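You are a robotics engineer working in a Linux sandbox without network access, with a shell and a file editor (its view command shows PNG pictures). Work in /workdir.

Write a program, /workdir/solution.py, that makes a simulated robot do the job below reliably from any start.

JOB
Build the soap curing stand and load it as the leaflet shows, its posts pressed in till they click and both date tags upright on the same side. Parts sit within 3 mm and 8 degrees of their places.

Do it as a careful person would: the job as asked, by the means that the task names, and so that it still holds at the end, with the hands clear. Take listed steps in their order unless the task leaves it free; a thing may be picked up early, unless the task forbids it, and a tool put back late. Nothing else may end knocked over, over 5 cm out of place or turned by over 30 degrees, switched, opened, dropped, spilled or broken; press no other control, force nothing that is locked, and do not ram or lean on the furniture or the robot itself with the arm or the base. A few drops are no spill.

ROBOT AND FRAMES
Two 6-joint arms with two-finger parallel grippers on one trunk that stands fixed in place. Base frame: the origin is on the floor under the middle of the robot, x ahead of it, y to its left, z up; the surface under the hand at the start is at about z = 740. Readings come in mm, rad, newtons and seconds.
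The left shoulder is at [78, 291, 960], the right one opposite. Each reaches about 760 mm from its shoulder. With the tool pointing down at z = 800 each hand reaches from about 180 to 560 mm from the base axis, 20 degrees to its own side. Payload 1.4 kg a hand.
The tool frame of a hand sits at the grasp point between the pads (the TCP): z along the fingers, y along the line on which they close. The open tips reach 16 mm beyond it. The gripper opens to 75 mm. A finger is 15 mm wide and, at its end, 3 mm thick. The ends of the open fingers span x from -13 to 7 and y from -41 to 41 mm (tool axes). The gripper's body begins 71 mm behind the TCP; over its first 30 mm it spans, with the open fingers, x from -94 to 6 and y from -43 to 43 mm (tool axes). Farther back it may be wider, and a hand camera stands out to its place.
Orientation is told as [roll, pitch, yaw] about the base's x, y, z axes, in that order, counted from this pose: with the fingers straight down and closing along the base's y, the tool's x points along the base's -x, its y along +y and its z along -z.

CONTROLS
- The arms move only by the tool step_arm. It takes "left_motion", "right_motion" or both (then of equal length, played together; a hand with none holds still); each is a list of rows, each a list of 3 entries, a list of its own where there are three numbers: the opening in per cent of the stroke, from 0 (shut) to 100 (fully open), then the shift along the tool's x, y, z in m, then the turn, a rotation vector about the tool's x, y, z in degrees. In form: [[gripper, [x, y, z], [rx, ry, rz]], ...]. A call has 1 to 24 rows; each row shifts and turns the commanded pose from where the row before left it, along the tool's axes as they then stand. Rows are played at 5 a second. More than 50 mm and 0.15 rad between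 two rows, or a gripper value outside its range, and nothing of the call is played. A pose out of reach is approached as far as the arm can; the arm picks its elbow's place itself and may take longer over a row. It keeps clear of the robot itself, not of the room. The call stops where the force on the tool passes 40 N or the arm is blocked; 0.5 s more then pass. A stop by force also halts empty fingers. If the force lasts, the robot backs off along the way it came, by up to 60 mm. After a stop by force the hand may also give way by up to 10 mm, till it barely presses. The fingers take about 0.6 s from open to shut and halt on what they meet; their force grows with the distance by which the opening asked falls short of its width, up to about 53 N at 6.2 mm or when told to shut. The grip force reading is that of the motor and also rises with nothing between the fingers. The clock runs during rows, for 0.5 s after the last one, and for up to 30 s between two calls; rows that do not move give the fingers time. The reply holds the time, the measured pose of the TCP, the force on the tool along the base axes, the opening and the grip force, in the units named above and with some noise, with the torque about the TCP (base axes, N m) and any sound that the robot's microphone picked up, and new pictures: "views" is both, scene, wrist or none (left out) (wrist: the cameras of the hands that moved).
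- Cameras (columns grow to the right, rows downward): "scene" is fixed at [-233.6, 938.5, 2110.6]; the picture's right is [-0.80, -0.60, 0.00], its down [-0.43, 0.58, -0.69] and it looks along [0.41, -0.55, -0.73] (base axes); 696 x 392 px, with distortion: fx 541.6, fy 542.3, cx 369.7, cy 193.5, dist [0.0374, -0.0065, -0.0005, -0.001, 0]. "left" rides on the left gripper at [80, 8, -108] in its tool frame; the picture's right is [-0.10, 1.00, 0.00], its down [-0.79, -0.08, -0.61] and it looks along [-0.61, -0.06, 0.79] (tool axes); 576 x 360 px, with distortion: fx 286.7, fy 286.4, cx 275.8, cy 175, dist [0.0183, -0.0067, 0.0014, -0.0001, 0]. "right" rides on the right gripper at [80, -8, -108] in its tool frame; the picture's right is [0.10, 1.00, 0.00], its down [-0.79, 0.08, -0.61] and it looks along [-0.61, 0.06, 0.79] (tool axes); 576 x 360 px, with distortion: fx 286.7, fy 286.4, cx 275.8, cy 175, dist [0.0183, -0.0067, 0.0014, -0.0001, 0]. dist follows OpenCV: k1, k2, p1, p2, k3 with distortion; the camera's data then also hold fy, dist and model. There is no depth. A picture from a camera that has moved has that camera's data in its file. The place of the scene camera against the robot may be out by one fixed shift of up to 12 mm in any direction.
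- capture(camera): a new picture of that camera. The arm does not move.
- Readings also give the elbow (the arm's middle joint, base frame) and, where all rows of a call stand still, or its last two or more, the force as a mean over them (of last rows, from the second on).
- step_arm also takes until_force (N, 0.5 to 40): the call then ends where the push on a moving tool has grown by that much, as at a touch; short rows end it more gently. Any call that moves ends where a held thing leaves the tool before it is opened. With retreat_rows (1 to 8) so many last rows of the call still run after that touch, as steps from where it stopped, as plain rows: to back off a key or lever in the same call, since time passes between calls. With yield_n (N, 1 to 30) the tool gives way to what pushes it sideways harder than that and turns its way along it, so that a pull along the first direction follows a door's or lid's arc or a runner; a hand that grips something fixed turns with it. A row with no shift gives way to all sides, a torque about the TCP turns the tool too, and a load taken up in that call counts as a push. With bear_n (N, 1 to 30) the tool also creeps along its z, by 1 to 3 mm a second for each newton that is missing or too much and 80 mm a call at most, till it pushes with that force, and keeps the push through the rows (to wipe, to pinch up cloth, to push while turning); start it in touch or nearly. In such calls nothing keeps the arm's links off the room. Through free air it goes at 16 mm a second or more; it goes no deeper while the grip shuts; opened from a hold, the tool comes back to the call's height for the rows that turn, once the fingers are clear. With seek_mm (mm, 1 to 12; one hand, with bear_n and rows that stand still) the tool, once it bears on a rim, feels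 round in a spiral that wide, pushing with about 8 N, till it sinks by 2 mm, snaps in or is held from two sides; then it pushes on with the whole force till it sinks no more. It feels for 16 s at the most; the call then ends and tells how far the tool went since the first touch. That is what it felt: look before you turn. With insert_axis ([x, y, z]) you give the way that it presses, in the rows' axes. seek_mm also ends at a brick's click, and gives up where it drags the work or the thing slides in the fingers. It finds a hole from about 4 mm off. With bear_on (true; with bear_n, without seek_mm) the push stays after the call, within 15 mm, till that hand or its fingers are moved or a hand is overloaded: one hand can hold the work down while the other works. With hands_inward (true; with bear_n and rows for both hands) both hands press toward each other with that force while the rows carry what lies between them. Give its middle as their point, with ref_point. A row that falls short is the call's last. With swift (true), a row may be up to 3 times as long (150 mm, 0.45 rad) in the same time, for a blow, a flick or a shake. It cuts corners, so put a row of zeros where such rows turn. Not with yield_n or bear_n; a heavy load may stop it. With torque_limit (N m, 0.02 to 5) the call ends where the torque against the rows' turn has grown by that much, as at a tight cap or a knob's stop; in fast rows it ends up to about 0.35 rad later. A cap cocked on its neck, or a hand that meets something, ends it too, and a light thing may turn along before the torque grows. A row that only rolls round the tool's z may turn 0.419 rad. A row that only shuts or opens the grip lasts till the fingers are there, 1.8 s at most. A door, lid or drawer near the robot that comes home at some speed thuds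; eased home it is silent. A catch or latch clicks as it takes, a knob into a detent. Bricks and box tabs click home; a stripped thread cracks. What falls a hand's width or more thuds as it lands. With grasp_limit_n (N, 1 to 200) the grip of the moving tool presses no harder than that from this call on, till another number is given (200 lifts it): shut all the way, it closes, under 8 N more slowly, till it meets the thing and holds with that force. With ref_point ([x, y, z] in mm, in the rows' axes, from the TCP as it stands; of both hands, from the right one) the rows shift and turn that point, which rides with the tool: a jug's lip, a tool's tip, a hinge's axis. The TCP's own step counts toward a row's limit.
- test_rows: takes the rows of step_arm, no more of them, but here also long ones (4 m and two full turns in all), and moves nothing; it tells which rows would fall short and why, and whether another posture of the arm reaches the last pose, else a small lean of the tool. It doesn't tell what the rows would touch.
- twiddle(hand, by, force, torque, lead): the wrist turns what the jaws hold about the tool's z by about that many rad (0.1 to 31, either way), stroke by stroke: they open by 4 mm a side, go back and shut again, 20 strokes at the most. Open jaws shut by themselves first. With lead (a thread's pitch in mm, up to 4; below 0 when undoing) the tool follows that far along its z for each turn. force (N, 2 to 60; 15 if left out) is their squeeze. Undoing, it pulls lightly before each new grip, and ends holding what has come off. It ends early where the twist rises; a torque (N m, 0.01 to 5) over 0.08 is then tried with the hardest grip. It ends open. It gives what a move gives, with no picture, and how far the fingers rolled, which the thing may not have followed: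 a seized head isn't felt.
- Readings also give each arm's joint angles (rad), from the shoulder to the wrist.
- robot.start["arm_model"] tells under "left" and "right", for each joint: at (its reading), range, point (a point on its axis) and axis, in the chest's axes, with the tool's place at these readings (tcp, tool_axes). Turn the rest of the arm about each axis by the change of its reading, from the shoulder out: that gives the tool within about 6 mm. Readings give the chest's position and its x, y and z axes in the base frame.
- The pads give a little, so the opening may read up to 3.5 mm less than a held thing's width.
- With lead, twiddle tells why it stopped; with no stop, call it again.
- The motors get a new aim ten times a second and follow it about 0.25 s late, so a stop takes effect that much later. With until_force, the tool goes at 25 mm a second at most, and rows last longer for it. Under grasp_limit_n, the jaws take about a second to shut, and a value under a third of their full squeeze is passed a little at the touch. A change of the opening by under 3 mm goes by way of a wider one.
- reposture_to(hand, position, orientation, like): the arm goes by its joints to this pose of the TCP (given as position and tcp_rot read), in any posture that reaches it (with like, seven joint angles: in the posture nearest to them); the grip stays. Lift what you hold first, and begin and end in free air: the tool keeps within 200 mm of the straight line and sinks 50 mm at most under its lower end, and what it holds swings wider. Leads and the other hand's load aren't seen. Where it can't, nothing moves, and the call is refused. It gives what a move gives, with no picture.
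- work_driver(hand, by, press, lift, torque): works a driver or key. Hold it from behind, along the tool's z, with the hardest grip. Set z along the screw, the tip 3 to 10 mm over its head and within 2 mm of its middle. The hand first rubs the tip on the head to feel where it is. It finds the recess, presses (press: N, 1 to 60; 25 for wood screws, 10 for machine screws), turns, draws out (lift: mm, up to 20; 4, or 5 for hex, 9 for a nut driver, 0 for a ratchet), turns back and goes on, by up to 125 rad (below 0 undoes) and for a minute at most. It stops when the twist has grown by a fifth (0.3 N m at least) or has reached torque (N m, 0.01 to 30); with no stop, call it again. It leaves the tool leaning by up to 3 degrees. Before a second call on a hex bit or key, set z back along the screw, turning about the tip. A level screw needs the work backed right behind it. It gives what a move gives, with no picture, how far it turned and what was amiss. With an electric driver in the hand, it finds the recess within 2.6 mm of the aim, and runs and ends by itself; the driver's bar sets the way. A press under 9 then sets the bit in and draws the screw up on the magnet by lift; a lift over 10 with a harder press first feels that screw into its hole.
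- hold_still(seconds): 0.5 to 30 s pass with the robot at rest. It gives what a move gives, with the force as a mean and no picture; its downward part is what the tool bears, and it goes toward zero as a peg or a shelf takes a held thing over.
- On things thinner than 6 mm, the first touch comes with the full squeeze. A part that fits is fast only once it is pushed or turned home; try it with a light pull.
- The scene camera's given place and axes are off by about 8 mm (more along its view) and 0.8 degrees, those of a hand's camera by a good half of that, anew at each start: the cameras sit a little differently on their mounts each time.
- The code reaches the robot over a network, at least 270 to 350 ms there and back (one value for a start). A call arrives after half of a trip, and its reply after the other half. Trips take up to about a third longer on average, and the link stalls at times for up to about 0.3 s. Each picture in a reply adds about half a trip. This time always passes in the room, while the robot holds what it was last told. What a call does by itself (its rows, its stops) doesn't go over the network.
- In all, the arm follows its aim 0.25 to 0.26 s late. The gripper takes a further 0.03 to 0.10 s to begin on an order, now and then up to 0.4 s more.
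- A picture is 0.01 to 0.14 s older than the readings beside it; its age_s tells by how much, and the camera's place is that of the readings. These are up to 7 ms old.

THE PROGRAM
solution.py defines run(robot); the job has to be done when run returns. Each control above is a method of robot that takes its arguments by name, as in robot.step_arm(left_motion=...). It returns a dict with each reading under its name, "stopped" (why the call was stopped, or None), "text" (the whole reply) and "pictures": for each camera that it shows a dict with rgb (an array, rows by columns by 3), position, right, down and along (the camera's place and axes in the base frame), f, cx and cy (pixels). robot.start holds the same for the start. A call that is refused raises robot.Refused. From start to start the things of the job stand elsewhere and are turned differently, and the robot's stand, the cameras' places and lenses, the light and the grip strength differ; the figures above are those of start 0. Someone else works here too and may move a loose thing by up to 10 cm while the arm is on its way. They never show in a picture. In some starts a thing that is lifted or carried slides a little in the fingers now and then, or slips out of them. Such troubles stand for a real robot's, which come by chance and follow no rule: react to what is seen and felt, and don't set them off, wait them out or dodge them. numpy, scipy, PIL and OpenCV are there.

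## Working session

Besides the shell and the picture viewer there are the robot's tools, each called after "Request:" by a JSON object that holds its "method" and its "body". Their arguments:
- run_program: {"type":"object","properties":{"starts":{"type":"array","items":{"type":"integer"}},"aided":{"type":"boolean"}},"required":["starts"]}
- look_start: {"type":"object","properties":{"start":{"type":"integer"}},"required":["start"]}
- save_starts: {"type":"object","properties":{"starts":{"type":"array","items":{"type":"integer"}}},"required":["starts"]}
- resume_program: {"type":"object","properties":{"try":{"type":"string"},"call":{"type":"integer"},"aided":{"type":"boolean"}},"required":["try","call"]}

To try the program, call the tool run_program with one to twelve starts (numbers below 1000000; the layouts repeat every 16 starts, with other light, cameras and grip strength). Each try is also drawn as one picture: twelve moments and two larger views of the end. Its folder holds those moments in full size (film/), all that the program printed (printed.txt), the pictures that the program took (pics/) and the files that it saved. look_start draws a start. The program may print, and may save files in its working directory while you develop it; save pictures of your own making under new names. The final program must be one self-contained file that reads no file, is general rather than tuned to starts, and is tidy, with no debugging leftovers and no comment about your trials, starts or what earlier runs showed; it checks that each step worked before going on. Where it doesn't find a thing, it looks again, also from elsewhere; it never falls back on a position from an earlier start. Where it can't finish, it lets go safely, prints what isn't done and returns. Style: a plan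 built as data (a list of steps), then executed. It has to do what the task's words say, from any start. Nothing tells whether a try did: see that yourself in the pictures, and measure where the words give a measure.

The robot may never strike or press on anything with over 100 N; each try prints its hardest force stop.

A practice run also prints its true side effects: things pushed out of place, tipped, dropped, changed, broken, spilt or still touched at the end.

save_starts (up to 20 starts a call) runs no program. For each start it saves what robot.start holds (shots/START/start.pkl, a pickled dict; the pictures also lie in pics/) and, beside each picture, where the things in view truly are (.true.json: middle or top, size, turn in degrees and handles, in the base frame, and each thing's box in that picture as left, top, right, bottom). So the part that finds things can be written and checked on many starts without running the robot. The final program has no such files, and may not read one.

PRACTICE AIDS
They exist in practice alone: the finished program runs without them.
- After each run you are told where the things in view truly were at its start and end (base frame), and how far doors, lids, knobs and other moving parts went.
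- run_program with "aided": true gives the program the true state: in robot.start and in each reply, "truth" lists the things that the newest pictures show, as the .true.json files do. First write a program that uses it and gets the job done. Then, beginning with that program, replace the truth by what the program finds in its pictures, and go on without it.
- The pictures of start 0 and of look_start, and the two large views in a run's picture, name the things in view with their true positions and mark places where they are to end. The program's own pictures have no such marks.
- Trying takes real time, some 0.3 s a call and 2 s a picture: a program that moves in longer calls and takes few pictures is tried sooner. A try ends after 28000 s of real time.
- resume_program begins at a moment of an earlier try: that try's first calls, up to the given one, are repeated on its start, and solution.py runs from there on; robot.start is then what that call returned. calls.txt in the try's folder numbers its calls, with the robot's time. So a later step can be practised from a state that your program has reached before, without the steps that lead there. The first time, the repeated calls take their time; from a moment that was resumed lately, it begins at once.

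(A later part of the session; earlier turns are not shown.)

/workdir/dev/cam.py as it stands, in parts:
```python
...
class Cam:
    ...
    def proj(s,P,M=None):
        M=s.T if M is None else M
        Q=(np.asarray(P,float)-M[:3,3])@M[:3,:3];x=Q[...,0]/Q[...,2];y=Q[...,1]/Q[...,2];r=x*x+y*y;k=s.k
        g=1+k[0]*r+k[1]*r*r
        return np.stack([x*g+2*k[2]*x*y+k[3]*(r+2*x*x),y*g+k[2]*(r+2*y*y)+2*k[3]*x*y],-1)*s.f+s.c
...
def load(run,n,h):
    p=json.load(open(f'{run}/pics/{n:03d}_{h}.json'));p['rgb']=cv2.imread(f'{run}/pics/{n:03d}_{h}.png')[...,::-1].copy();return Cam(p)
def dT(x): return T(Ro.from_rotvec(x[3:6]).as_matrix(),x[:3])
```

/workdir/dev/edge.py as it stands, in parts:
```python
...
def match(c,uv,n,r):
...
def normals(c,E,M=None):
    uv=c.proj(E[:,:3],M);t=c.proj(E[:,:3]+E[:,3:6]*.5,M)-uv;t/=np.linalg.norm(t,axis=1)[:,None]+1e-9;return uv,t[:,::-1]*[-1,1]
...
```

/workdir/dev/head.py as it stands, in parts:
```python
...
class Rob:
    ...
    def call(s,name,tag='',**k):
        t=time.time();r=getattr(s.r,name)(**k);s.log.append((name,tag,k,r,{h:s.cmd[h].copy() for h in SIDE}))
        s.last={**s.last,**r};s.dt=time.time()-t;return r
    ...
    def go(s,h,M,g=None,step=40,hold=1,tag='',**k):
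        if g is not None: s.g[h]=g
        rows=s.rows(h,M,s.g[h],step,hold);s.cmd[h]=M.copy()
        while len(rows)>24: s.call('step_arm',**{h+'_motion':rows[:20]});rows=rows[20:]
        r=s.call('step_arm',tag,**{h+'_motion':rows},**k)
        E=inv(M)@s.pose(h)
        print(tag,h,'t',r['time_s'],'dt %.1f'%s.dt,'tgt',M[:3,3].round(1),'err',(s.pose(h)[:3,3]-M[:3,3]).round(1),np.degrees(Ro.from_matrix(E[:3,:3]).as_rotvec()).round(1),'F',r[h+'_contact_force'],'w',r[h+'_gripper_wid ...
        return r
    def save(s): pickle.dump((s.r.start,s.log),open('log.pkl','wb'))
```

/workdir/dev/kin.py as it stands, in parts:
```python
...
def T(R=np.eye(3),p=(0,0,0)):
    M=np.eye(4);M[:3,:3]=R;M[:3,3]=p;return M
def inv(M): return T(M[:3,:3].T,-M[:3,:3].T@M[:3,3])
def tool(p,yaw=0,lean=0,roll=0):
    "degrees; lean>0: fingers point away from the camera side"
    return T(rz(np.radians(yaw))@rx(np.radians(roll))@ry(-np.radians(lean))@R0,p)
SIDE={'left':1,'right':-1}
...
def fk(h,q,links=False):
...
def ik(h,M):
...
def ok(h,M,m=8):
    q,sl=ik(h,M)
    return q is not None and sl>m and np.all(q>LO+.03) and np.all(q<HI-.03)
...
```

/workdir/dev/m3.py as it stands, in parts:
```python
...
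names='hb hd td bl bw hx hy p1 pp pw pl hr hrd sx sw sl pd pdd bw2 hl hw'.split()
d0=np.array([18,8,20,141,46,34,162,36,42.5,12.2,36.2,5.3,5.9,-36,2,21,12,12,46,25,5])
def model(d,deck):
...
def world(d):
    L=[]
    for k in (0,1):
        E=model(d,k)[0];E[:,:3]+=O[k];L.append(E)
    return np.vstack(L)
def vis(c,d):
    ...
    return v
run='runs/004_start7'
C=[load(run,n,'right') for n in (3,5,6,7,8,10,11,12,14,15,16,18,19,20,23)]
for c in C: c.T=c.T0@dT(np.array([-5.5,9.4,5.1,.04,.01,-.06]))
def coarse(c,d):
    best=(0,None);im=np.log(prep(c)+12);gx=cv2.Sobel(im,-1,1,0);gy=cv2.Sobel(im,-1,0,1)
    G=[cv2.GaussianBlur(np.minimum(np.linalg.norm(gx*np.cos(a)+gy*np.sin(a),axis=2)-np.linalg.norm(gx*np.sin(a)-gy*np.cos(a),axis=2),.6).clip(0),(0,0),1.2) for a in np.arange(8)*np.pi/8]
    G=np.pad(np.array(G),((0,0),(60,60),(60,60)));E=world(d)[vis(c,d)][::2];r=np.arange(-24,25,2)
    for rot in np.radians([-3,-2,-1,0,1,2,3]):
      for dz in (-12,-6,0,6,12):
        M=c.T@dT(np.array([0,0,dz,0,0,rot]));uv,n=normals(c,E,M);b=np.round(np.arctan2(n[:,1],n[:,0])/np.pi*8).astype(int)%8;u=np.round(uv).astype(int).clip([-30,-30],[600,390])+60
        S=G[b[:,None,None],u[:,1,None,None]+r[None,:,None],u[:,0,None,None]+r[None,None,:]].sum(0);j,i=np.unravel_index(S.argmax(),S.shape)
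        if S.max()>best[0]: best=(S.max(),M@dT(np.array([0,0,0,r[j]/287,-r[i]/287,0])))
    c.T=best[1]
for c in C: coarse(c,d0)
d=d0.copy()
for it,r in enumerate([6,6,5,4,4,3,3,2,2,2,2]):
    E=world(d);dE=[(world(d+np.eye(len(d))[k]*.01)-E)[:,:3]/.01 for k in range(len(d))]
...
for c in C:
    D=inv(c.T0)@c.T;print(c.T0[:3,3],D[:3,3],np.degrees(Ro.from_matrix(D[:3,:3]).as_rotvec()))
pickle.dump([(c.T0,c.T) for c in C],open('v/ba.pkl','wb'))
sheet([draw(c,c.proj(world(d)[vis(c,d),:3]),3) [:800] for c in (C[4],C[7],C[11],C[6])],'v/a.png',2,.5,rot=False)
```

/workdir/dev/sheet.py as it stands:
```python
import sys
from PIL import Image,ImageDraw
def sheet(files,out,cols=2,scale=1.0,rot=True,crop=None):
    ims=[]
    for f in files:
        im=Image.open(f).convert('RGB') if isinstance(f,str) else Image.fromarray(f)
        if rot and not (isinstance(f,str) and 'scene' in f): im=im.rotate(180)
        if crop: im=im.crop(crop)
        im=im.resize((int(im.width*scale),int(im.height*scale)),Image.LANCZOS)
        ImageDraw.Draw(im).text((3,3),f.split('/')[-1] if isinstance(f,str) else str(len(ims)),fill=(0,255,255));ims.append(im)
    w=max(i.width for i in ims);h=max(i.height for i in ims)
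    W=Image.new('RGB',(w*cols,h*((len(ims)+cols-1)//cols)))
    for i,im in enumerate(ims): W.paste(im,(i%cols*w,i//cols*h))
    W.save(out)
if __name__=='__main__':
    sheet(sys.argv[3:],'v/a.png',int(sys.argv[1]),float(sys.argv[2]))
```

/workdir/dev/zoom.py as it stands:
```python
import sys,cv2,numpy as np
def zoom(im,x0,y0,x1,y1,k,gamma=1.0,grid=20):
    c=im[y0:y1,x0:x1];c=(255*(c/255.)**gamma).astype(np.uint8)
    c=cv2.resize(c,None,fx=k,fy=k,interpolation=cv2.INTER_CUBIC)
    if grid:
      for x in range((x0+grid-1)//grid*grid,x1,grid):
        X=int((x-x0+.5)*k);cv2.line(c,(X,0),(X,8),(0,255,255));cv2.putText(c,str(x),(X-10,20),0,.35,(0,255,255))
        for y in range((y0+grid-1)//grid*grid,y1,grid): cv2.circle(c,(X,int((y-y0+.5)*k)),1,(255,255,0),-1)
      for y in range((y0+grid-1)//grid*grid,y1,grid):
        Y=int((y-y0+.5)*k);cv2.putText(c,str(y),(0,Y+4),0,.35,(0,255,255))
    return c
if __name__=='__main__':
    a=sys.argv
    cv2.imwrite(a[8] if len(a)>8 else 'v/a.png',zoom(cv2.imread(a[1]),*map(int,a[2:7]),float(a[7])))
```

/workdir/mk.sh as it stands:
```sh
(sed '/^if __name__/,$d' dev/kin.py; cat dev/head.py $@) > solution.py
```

```bash
cd /workdir; cat > dev/kc.py <<'E'
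from cam import *
def mc(s):
    M=T(np.array([[-.098*s,-.7865,-.6097],[.9952,-.0772*s,-.06*s],[0,-.6127,.7903]]),[79.9,7.7*s,-108.1]);u,_,v=np.linalg.svd(M[:3,:3]);M[:3,:3]=u@v;return M
MC={h:mc(s) for h,s in SIDE.items()}
def grav(h,q):
    M,L=fk(h,q,True);pts=[((L[1][0]+L[2][0])/2,1.5,1),((L[2][0]+L[3][0])/2,1.,2),(L[3][0],.4,3),(L[4][0],.4,3),(M[:3,3]-44*M[:3,0]-100*M[:3,2],.8,5)]
    return np.array([sum(np.cross(p-L[j][0],[0,0,-9.81e-3*m])@L[j][1] for p,m,k in pts if k>=j) for j in range(6)])
def pred(h,T0,x):
    q=ik(h,T0@inv(MC[h]))[0];return fk(h,q+np.radians(x[:6]+x[12:18]*grav(h,q)))@MC[h]@dT(np.r_[x[6:9],np.radians(x[9:12])])
def kfit(h,B,useg=1):
    def res(x):
        o=[];x=x*np.r_[np.ones(12),np.ones(6)*useg]
        for a,b in B:
            D=inv(pred(h,a,x))@b;o.append(np.r_[D[:3,3],3*np.degrees(Ro.from_matrix(D[:3,:3]).as_rotvec())])
        return np.r_[np.ravel(o),x[:6]*.1,x[6:9]*.15,x[9:12]*1,x[12:]*.3]
    r=least_squares(res,np.zeros(18),loss='soft_l1',f_scale=.5);return r.x,r.fun[:len(B)*6].reshape(-1,6)
E
python3 - <<'E'
s=open('/workdir/dev/m3.py').read()
s=s.replace("for c in C: coarse(c,d0)","""from kc import *
B=pickle.load(open('v/ba.pkl','rb'));x,_=kfit('right',[B[i] for i in (0,1,2,3,4,5,6,9,10,13,14)],0)
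for c in C: c.T=pred('right',c.T0,x)""").replace("[6,6,5,4,4,3,3,2,2,2,2]","[4,4,3,3,3,3,2,2,2,2]").replace("pickle.dump([(c.T0,c.T) for c in C],open('v/ba.pkl','wb'))","""for g in (0,1):
    x,r=kfit('right',[(c.T0,c.T) for c in C],g);print(x);print(r)""").replace("    D=inv(c.T0)@c.T;print(","    D=inv(c.T0)@c.T;(")
open('/workdir/dev/m5.py','w').write(s)
E
python3 dev/m5.py
```

```text
[0.14 0.15 0.15 0.15 0.18 0.19 0.17 0.22 0.11 0.21 0.31 0.13 0.12 0.1  0.09]
{'hb': 18.15, 'hd': 7.92, 'td': 19.88, 'bl': 141.02, 'bw': 45.86, 'hx': 34.04, 'hy': 162.18, 'p1': 36.07, 'pp': 42.54, 'pw': 12.3, 'pl': 36.31, 'hr': 5.44, 'hrd': 6.04, 'sx': -36.13, 'sw': 2.07, 'sl': 20.91, 'pd': 11.24, 'pdd': 11.0, 'bw2': 46.11, 'hl': 25.59, 'hw': 5.22}
[ 1.15 -0.46  0.68 -1.1   2.25 -1.92 -0.74  2.02  6.27  0.21 -0.33 -0.22  0.    0.    0.    0.    0.    0.  ]
[[ 1.35 -0.03 -0.97 -0.29 -0.05 -0.08]
 [ 1.17  0.6   0.25 -0.13  0.04 -0.16]
 [ 1.6   0.3   1.39 -1.32  0.07 -0.07]
 [ 0.11  0.5   0.08  0.07  0.82  0.97]
 [ 0.08 -0.17  0.08 -0.41 -0.12  0.59]
 [ 0.37  1.02 -0.03  0.3  -0.52 -0.  ]
 [-0.29  1.3   0.58  0.3  -0.17 -0.48]
 [-0.39 -2.04 -0.65 -1.71  0.63  0.52]
 [-0.22 -1.09 -0.91 -0.14  0.99  0.42]
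 [ 0.38 -3.14 -0.99 -0.74 -0.56  0.8 ]
 [-0.26  0.3   0.65  1.81  0.48 -0.43]
 [-1.27 -0.01  0.38  0.23 -0.35  0.2 ]
 [ 0.1  -0.37 -0.42  0.34  0.18 -0.44]
 [-0.95 -0.11  0.35  0.54 -0.53 -0.91]
 [-0.68 -0.09 -0.07  0.41 -0.33 -0.98]]
[ 1.13 -0.82  0.2  -0.85  2.34 -1.9  -0.38  1.    7.63  0.17 -0.22 -0.17  0.    0.02  0.07  0.65 -1.63  0.  ]
[[ 1.3   0.24 -0.92  0.01 -0.15 -0.16]
 [ 1.02  0.61  0.1   0.21 -0.06 -0.24]
 [ 1.26  0.34  1.   -0.62 -0.26 -0.31]
 [-0.04  0.17 -0.35  0.57  0.77  0.92]
 [ 0.2  -0.38 -0.05 -0.17 -0.01  0.65]
 [ 0.61  0.99  0.26  0.21 -0.39  0.08]
 [-0.29  1.26  0.71  0.38 -0.05 -0.4 ]
 [-0.51 -2.   -0.73 -1.56  0.57  0.48]
 [-0.33 -0.93 -0.95 -0.08  0.93  0.38]
 [ 0.16 -2.99 -0.86 -0.78 -0.66  0.73]
 [-0.73  0.27  0.45  2.05  0.13 -0.7 ]
 [-1.26  0.07  0.38  0.23 -0.32  0.24]
 [ 0.22 -0.32 -0.36  0.11  0.3  -0.28]
 [-0.46 -0.14  0.65 -0.11 -0.22 -0.39]
 [-0.2  -0.12  0.22 -0.23 -0.01 -0.46]]
```

```bash
cd /workdir; python3 - <<'E'
s=open('/workdir/dev/m3.py').read()
a=s.index("run='runs");b=s.index("def coarse");c=s.index("for c in C: coarse")
lib=s[:a]+s[b:c]
lib=lib.replace("[18,8,20,141,46,34,162,36,42.5,12.2,36.2,5.3,5.9,-36,2,21,12,12,46,25,5]","[18,8,20,141,46,34,162,36,42.55,12.3,36.3,5.4,6,-36,2.1,21,11.3,11.3,46,25,5]")
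lib+='''
def refine(c,d=d0,rs=(6,5,4,3,2,2,2)):
    E=world(d)
    for r in rs:
        v=vis(c,d);uv,n=normals(c,E[v]);off,g=match(c,uv,n,r);J=np.zeros((v.sum(),6))
        for k in range(6):
            e=np.zeros(6);e[k]=.01 if k<3 else 1e-4;J[:,k]=((c.proj(E[v,:3],c.T@dT(e))-uv)*n).sum(1)/e[k]
        w=np.minimum(g/.06,1)/np.sqrt(1+(off/(r/4))**2)*(g>.015);A=J*w[:,None];c.T=c.T@dT(np.linalg.solve(A.T@A+1e-2*np.eye(6),A.T@(off*w)))
    return np.median(abs(off[g>.03])),v.sum()
'''
open('/workdir/dev/reg.py','w').write(lib)
E
cat > dev/m6.py <<'E'
from reg import *
from kc import *
from zoom import zoom
import os
run='runs/004_start7'
N=[int(os.path.basename(f)[:3]) for f in sorted(glob.glob(run+'/pics/*_left.png'))];print(N)
C={n:load(run,n,'left') for n in N}
for n,c in C.items():
    coarse(c,d0);e=refine(c);D=inv(c.T0)@c.T;print(n,e,D[:3,3],np.degrees(Ro.from_matrix(D[:3,:3]).as_rotvec()))
x,r=kfit('left',[(c.T0,c.T) for c in C.values()],0);print(x,r)
pickle.dump(C,open('v/L7.pkl','wb'))
cv2.imwrite('v/a.png',np.vstack([zoom(C[62].rgb[...,::-1],250,0,576,140,4.5 if 0 else 5),zoom(C[66].rgb[...,::-1],180,0,506,270,5)[:1000]]))
E
python3 dev/m6.py
```

```text
[0, 60, 61, 62, 64, 65, 66, 68, 69, 70]
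0 (np.float32(0.13466732), np.int64(901)) [ -9.33 -12.9    1.  ] [-6.21 -1.16  0.24]
60 (np.float32(0.15842387), np.int64(707)) [ -6.82 -12.03   1.59] [-6.2  -0.84  0.67]
61 (np.float32(0.15536276), np.int64(619)) [ -7.08 -11.26   2.08] [-6.07 -1.03  0.34]
62 (np.float32(0.61971897), np.int64(791)) [-1.37 -3.94 -1.76] [-4.68 -3.18 -0.9 ]
64 (np.float32(0.5199842), np.int64(338)) [-7.4   2.37  9.12] [-4.24  1.45  3.64]
65 (np.float32(0.122656666), np.int64(604)) [-14.65   7.25  10.72] [-2.93  4.2   4.05]
66 (np.float32(0.762763), np.int64(183)) [ 2.58 -1.04 -7.32] [-1.79 -5.44 -0.12]
68 (np.float32(0.73754025), np.int64(806)) [ 3.82 -4.77  3.02] [-3.78 -5.22 -1.19]
69 (np.float32(0.54951227), np.int64(492)) [-3.17  4.22 -6.37] [-4.04 -4.23 -2.26]
70 (np.float32(0.53015727), np.int64(378)) [-3.8   3.91  0.17] [-0.71 -3.29 -1.2 ]
[ 2.06 -4.17  3.49 -5.1   0.16  0.29  0.67 -0.82  4.94  0.42  0.11  0.04  0.    0.    0.    0.    0.    0.  ] [[-5.38 -1.92 -2.52 -3.72  4.36  0.6 ]
 [-1.2  -2.54 -2.45 -3.04  3.74  0.46]
 [-0.33 -3.94  0.09 -2.97  4.01  0.13]
 [ 2.96  3.77 -2.75 -0.06 -0.37  0.02]
 [ 0.3   0.95  1.14  0.54 -0.34  0.9 ]
 [-8.94  0.24  2.67  0.41  4.41 -0.53]
 [-4.46  6.7  -3.37 -2.36 -0.17  5.79]
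 [12.28 -0.24  8.41  1.28 -4.52 -1.81]
 [10.42  0.75 -0.01  1.49 -3.01 -3.87]
 [10.61 -0.67  5.96 11.54 -0.25 -0.81]]
```

View /workdir/v/a.png

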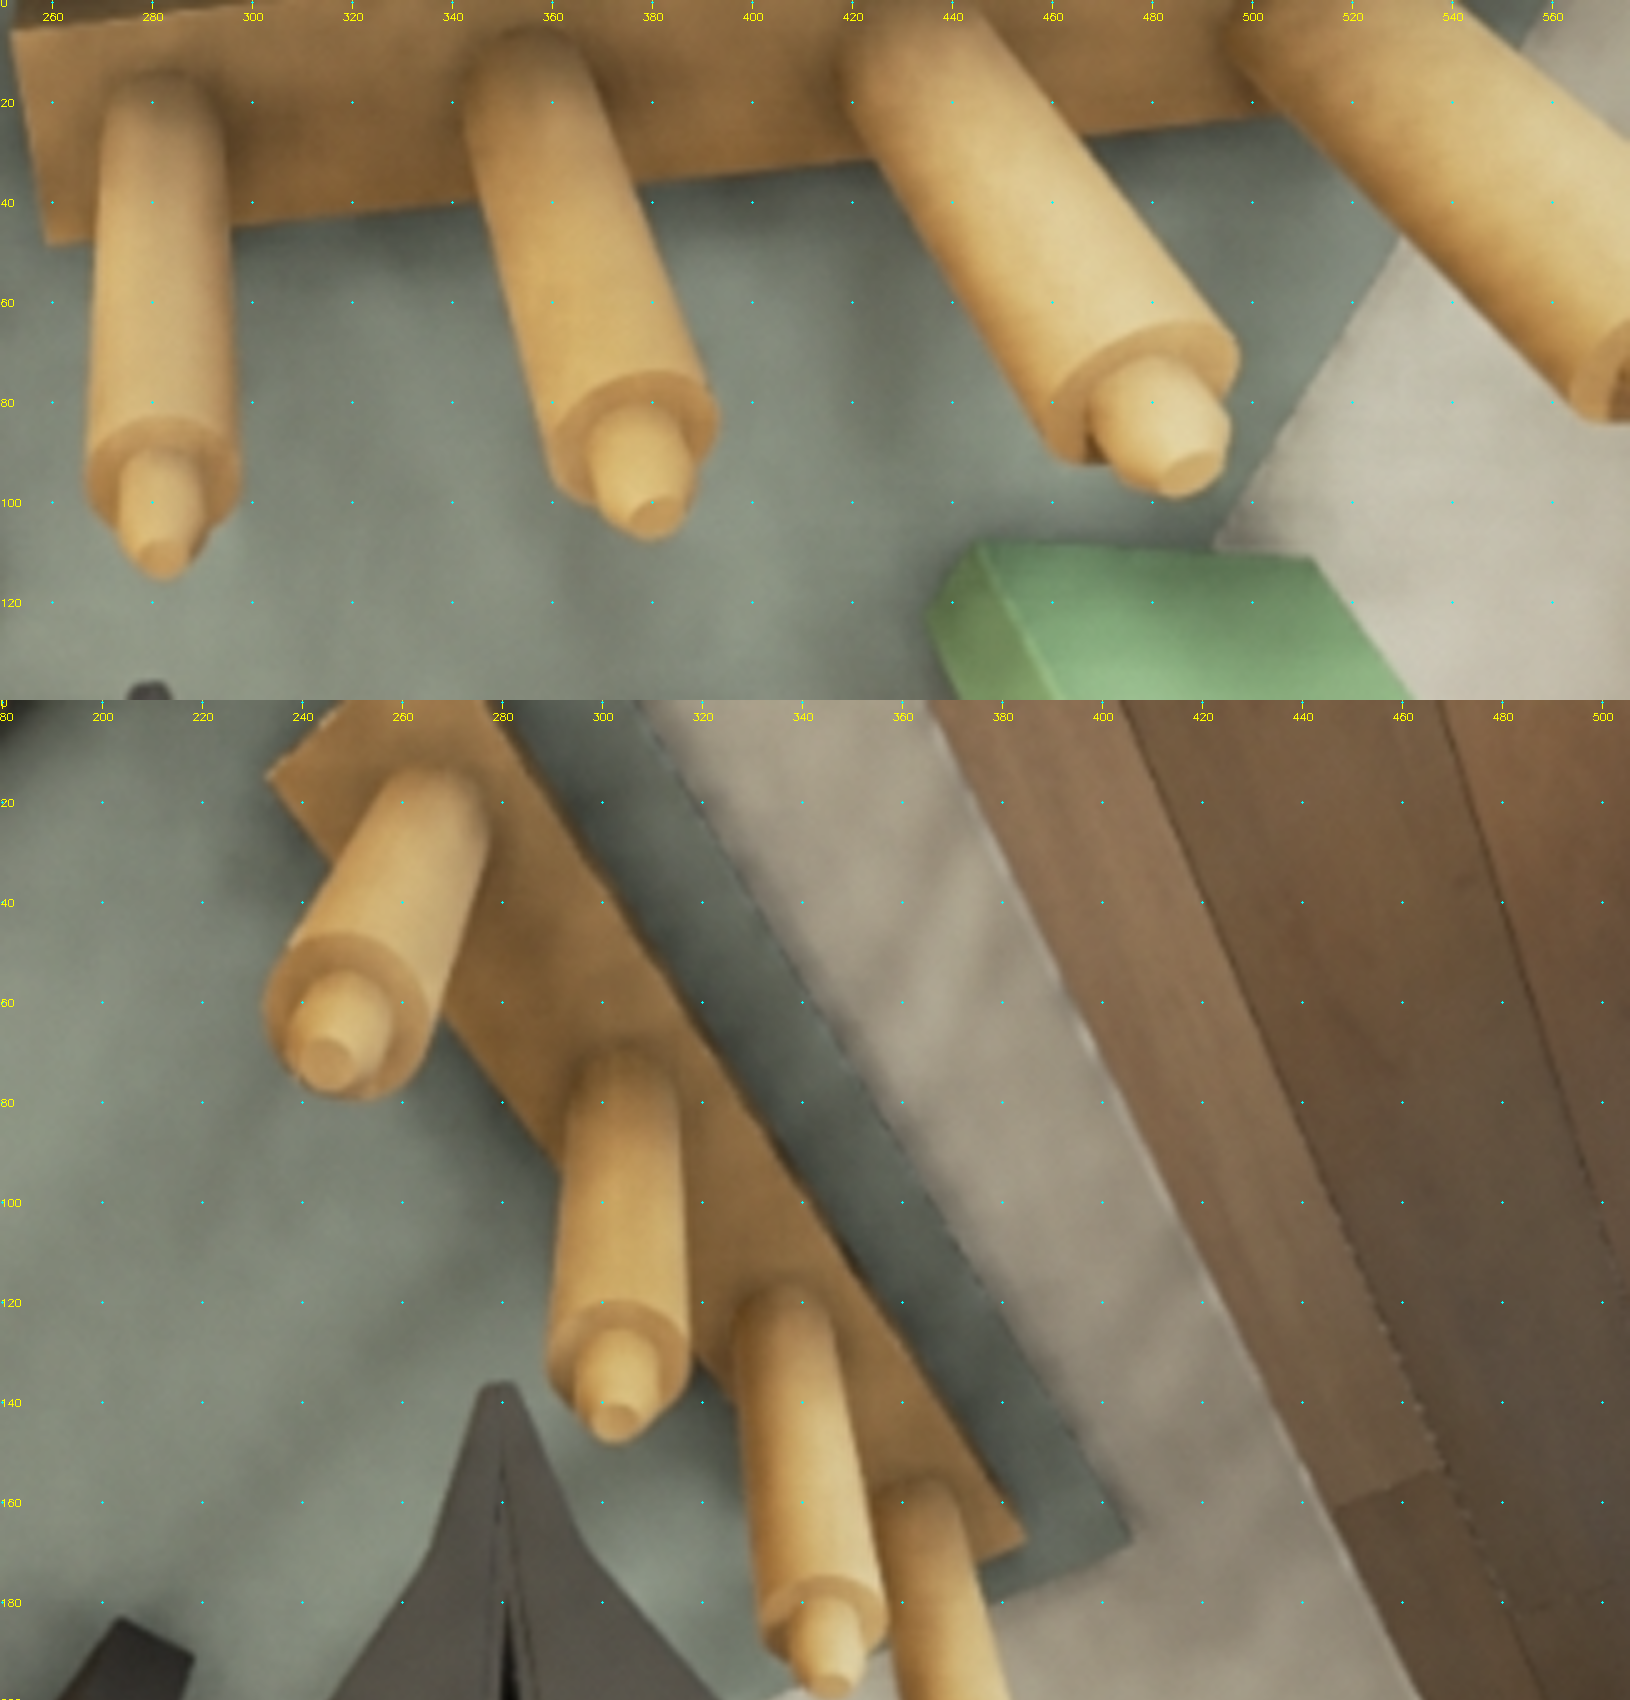

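```bash
cd /workdir; cat > dev/m7.py <<'E'
from reg import *
from kc import *
C=pickle.load(open('v/L7.pkl','rb'))
x,r=kfit('left',[(C[n].T0,C[n].T) for n in (0,60,61,65)],0)
for n,c in C.items():
    c.T=pred('left',c.T0,x);e=refine(c,rs=(4,4,3,2,2,2));print(n,e)
x,r=kfit('left',[(c.T0,c.T) for n,c in C.items() if n!=66],0);print(x,r)
C[66].T=pred('left',C[66].T0,x)
pickle.dump(C,open('v/L7b.pkl','wb'))
def a(u): return np.array(u)/5-.5+[250,0]
def b(u): return (np.array(u)-[0,700])/5-.5+[180,0]
def tri(obs):
    r=least_squares(lambda p:np.concatenate([C[n].proj(p)-u for n,u in obs]),[300,100,800.]);return r.x,r.fun
print('tip1',tri([(62,a((162,560))),(66,b((328,1062)))]));print('tip2',tri([(62,a((654,517))),(66,b((616,1422)))]));print('tip3',tri([(62,a((1188,473))),(66,b((833,1682)))]))
print('sh1',tri([(62,a((163,478))),(66,b((346,1016)))]));print('sh2',tri([(62,a((634,436))),(66,b((619,1365)))]))
print('corner',tri([(62,a((47,245))),(66,b((274,778)))]))
for z in (756,758,760): print(z,C[62].onz([a((47,245)),a((12,33)),a((1250,118))],z),C[66].onz([b((1027,1543))],z))
print('mat',C[66].onz([b((1133,1542)),b((660,750))],746),'table',C[66].onz([b((950,750)),b((1410,1680))],740))
for z in (826,830,834):print(z,C[62].onz([a((86,478)),a((241,478)),a((120,490)),a((206,490)),a((138,560)),a((187,560))],z))
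E
python3 dev/m7.py
```

```text
0 (np.float32(0.15961844), np.int64(902))
60 (np.float32(0.1261485), np.int64(705))
61 (np.float32(0.14543119), np.int64(619))
62 (np.float32(0.43650198), np.int64(766))
64 (np.float32(0.16792196), np.int64(340))
65 (np.float32(0.1258274), np.int64(604))
66 (np.float32(0.85801697), np.int64(147))
68 (np.float32(0.71718854), np.int64(788))
69 (np.float32(0.13033484), np.int64(458))
70 (np.float32(0.7945478), np.int64(403))
[ 2.51 -4.77  7.5  -8.64  1.24  1.47  0.98  9.84 -1.87 -0.22  0.27  0.12  0.    0.    0.    0.    0.    0.  ] [[-4.46  0.89 -5.26 -0.22  0.5   0.51]
 [-0.11 -0.21 -4.18 -0.17 -0.15  0.1 ]
 [ 0.03 -0.19  0.37  0.2   0.12 -0.06]
 [ 4.88  5.63  0.68  1.94 -2.53  0.66]
 [-0.97  0.49 -0.1   0.11  0.15  0.85]
 [-0.13 -0.88  2.69  0.14  0.86 -0.37]
 [ 1.36  1.06  0.06  0.48 -1.12 -0.12]
 [ 4.62 -6.09  0.36 -4.31 -0.44 -0.71]
 [-0.36 -0.52 -2.84 -1.73  1.46 -0.52]]
tip1 (array([291.26, 114.61, 860.92]), array([-7.03, -6.04, -0.93,  8.25]))
tip2 (array([291.25, 164.35, 861.6 ]), array([-4.81, -5.14, -0.46,  7.99]))
tip3 (array([289.79, 211.46, 864.06]), array([-3.65, -4.69, -0.15,  8.26]))
sh1 (array([291.94, 114.6 , 846.97]), array([-6.31, -5.25, -0.89,  7.39]))
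sh2 (array([291.44, 164.83, 848.6 ]), array([-4.47, -4.57, -0.49,  7.25]))
corner (array([304.03,  95.69, 775.02]), array([-3.72, -2.68, -0.63,  3.96]))
756 [[316.56  95.02 756.  ]
 [284.56  95.56 756.  ]
 [317.62 274.4  756.  ]] [[276.13 289.76 756.  ]]
758 [[315.49  95.34 758.  ]
 [283.78  95.88 758.  ]
 [316.53 273.11 758.  ]] [[275.8  288.04 758.  ]]
760 [[314.41  95.66 760.  ]
 [282.99  96.19 760.  ]
 [315.45 271.82 760.  ]] [[275.47 286.33 760.  ]]
mat [[259.67 309.72 746.  ]
 [260.58 126.9  746.  ]] table [[226.   153.64 740.  ]
 [224.75 386.22 740.  ]]
826 [[310.38 105.74 826.  ]
 [312.49 125.5  826.  ]
 [312.7  109.84 826.  ]
 [313.88 120.89 826.  ]
 [324.43 110.72 826.  ]
 [325.12 117.34 826.  ]]
830 [[307.41 106.39 830.  ]
 [309.47 125.63 830.  ]
 [309.67 110.38 830.  ]
 [310.82 121.14 830.  ]
 [321.09 111.24 830.  ]
 [321.76 117.68 830.  ]]
834 [[304.44 107.04 834.  ]
 [306.44 125.77 834.  ]
 [306.64 110.92 834.  ]
 [307.76 121.4  834.  ]
 [317.76 111.76 834.  ]
 [318.41 118.03 834.  ]]
```

```bash
cd /workdir; cat > dev/e3.py <<'E'
def run(robot):
    R=Rob(robot)
    rng=np.random.default_rng(1)
    B=[t for t in robot.start['truth'] if 'base' in t['name']][0]['centre']
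    def path_ok(h,A,M):
        D=inv(A)@M;rv=Ro.from_matrix(D[:3,:3]).as_rotvec()
        return all(ok(h,A@T(Ro.from_rotvec(rv*t).as_matrix(),D[:3,3]*t)) for t in np.linspace(.1,1,10))
    try:
        for h,o in (('right','left'),('left','right')):
            R.go(o,tool([300,420*SIDE[o],990],0,15),g=0)
            R.go(h,tool([330,B[1]+150*SIDE[h],960],0,10),g=0,views='wrist')
            n=0
            while n<22:
                p=np.array([rng.uniform(250,B[0]),B[1]+rng.uniform(-300,300),rng.uniform(890,980)])
                if p[1]*SIDE[h]<-130: continue
                M=tool(p,rng.uniform(-100,100),rng.uniform(-10,45),rng.uniform(-12,12))
                c=(M@[80,0,-108,1])[:3];a=M[:3,:3]@[-.45,0,.89];d=np.array([B[0]-50,B[1],760])-c
                if a@d/np.linalg.norm(d)<.9 or c[0]<200 or not path_ok(h,R.cmd[h],M): continue
                R.go(h,M,views='wrist');n+=1
                if n%7==0:
                    for d in ((15,15,15),(-15,-15,15)):
                        R.go(h,T(p=d)@M,hold=0);R.go(h,M,views='wrist',tag='rep')
            R.go(h,tool([330,B[1]+150*SIDE[h],960],0,10))
        R.go('left',tool([380,130,990],-80,50),g=0)
        for y,l in ((0,0),(90,0),(-70,0)):
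            R.go('right',tool([400,-110,900],y,l),g=100)
            R.call('capture',camera='left')
        R.go('right',tool([400,-110,900],0,0),g=100)
        R.go('left',tool([400,100,930],-80,60),g=0,views='wrist')
    finally: R.save()
E
sh mk.sh dev/e3.py
```

```text
(no output)
```

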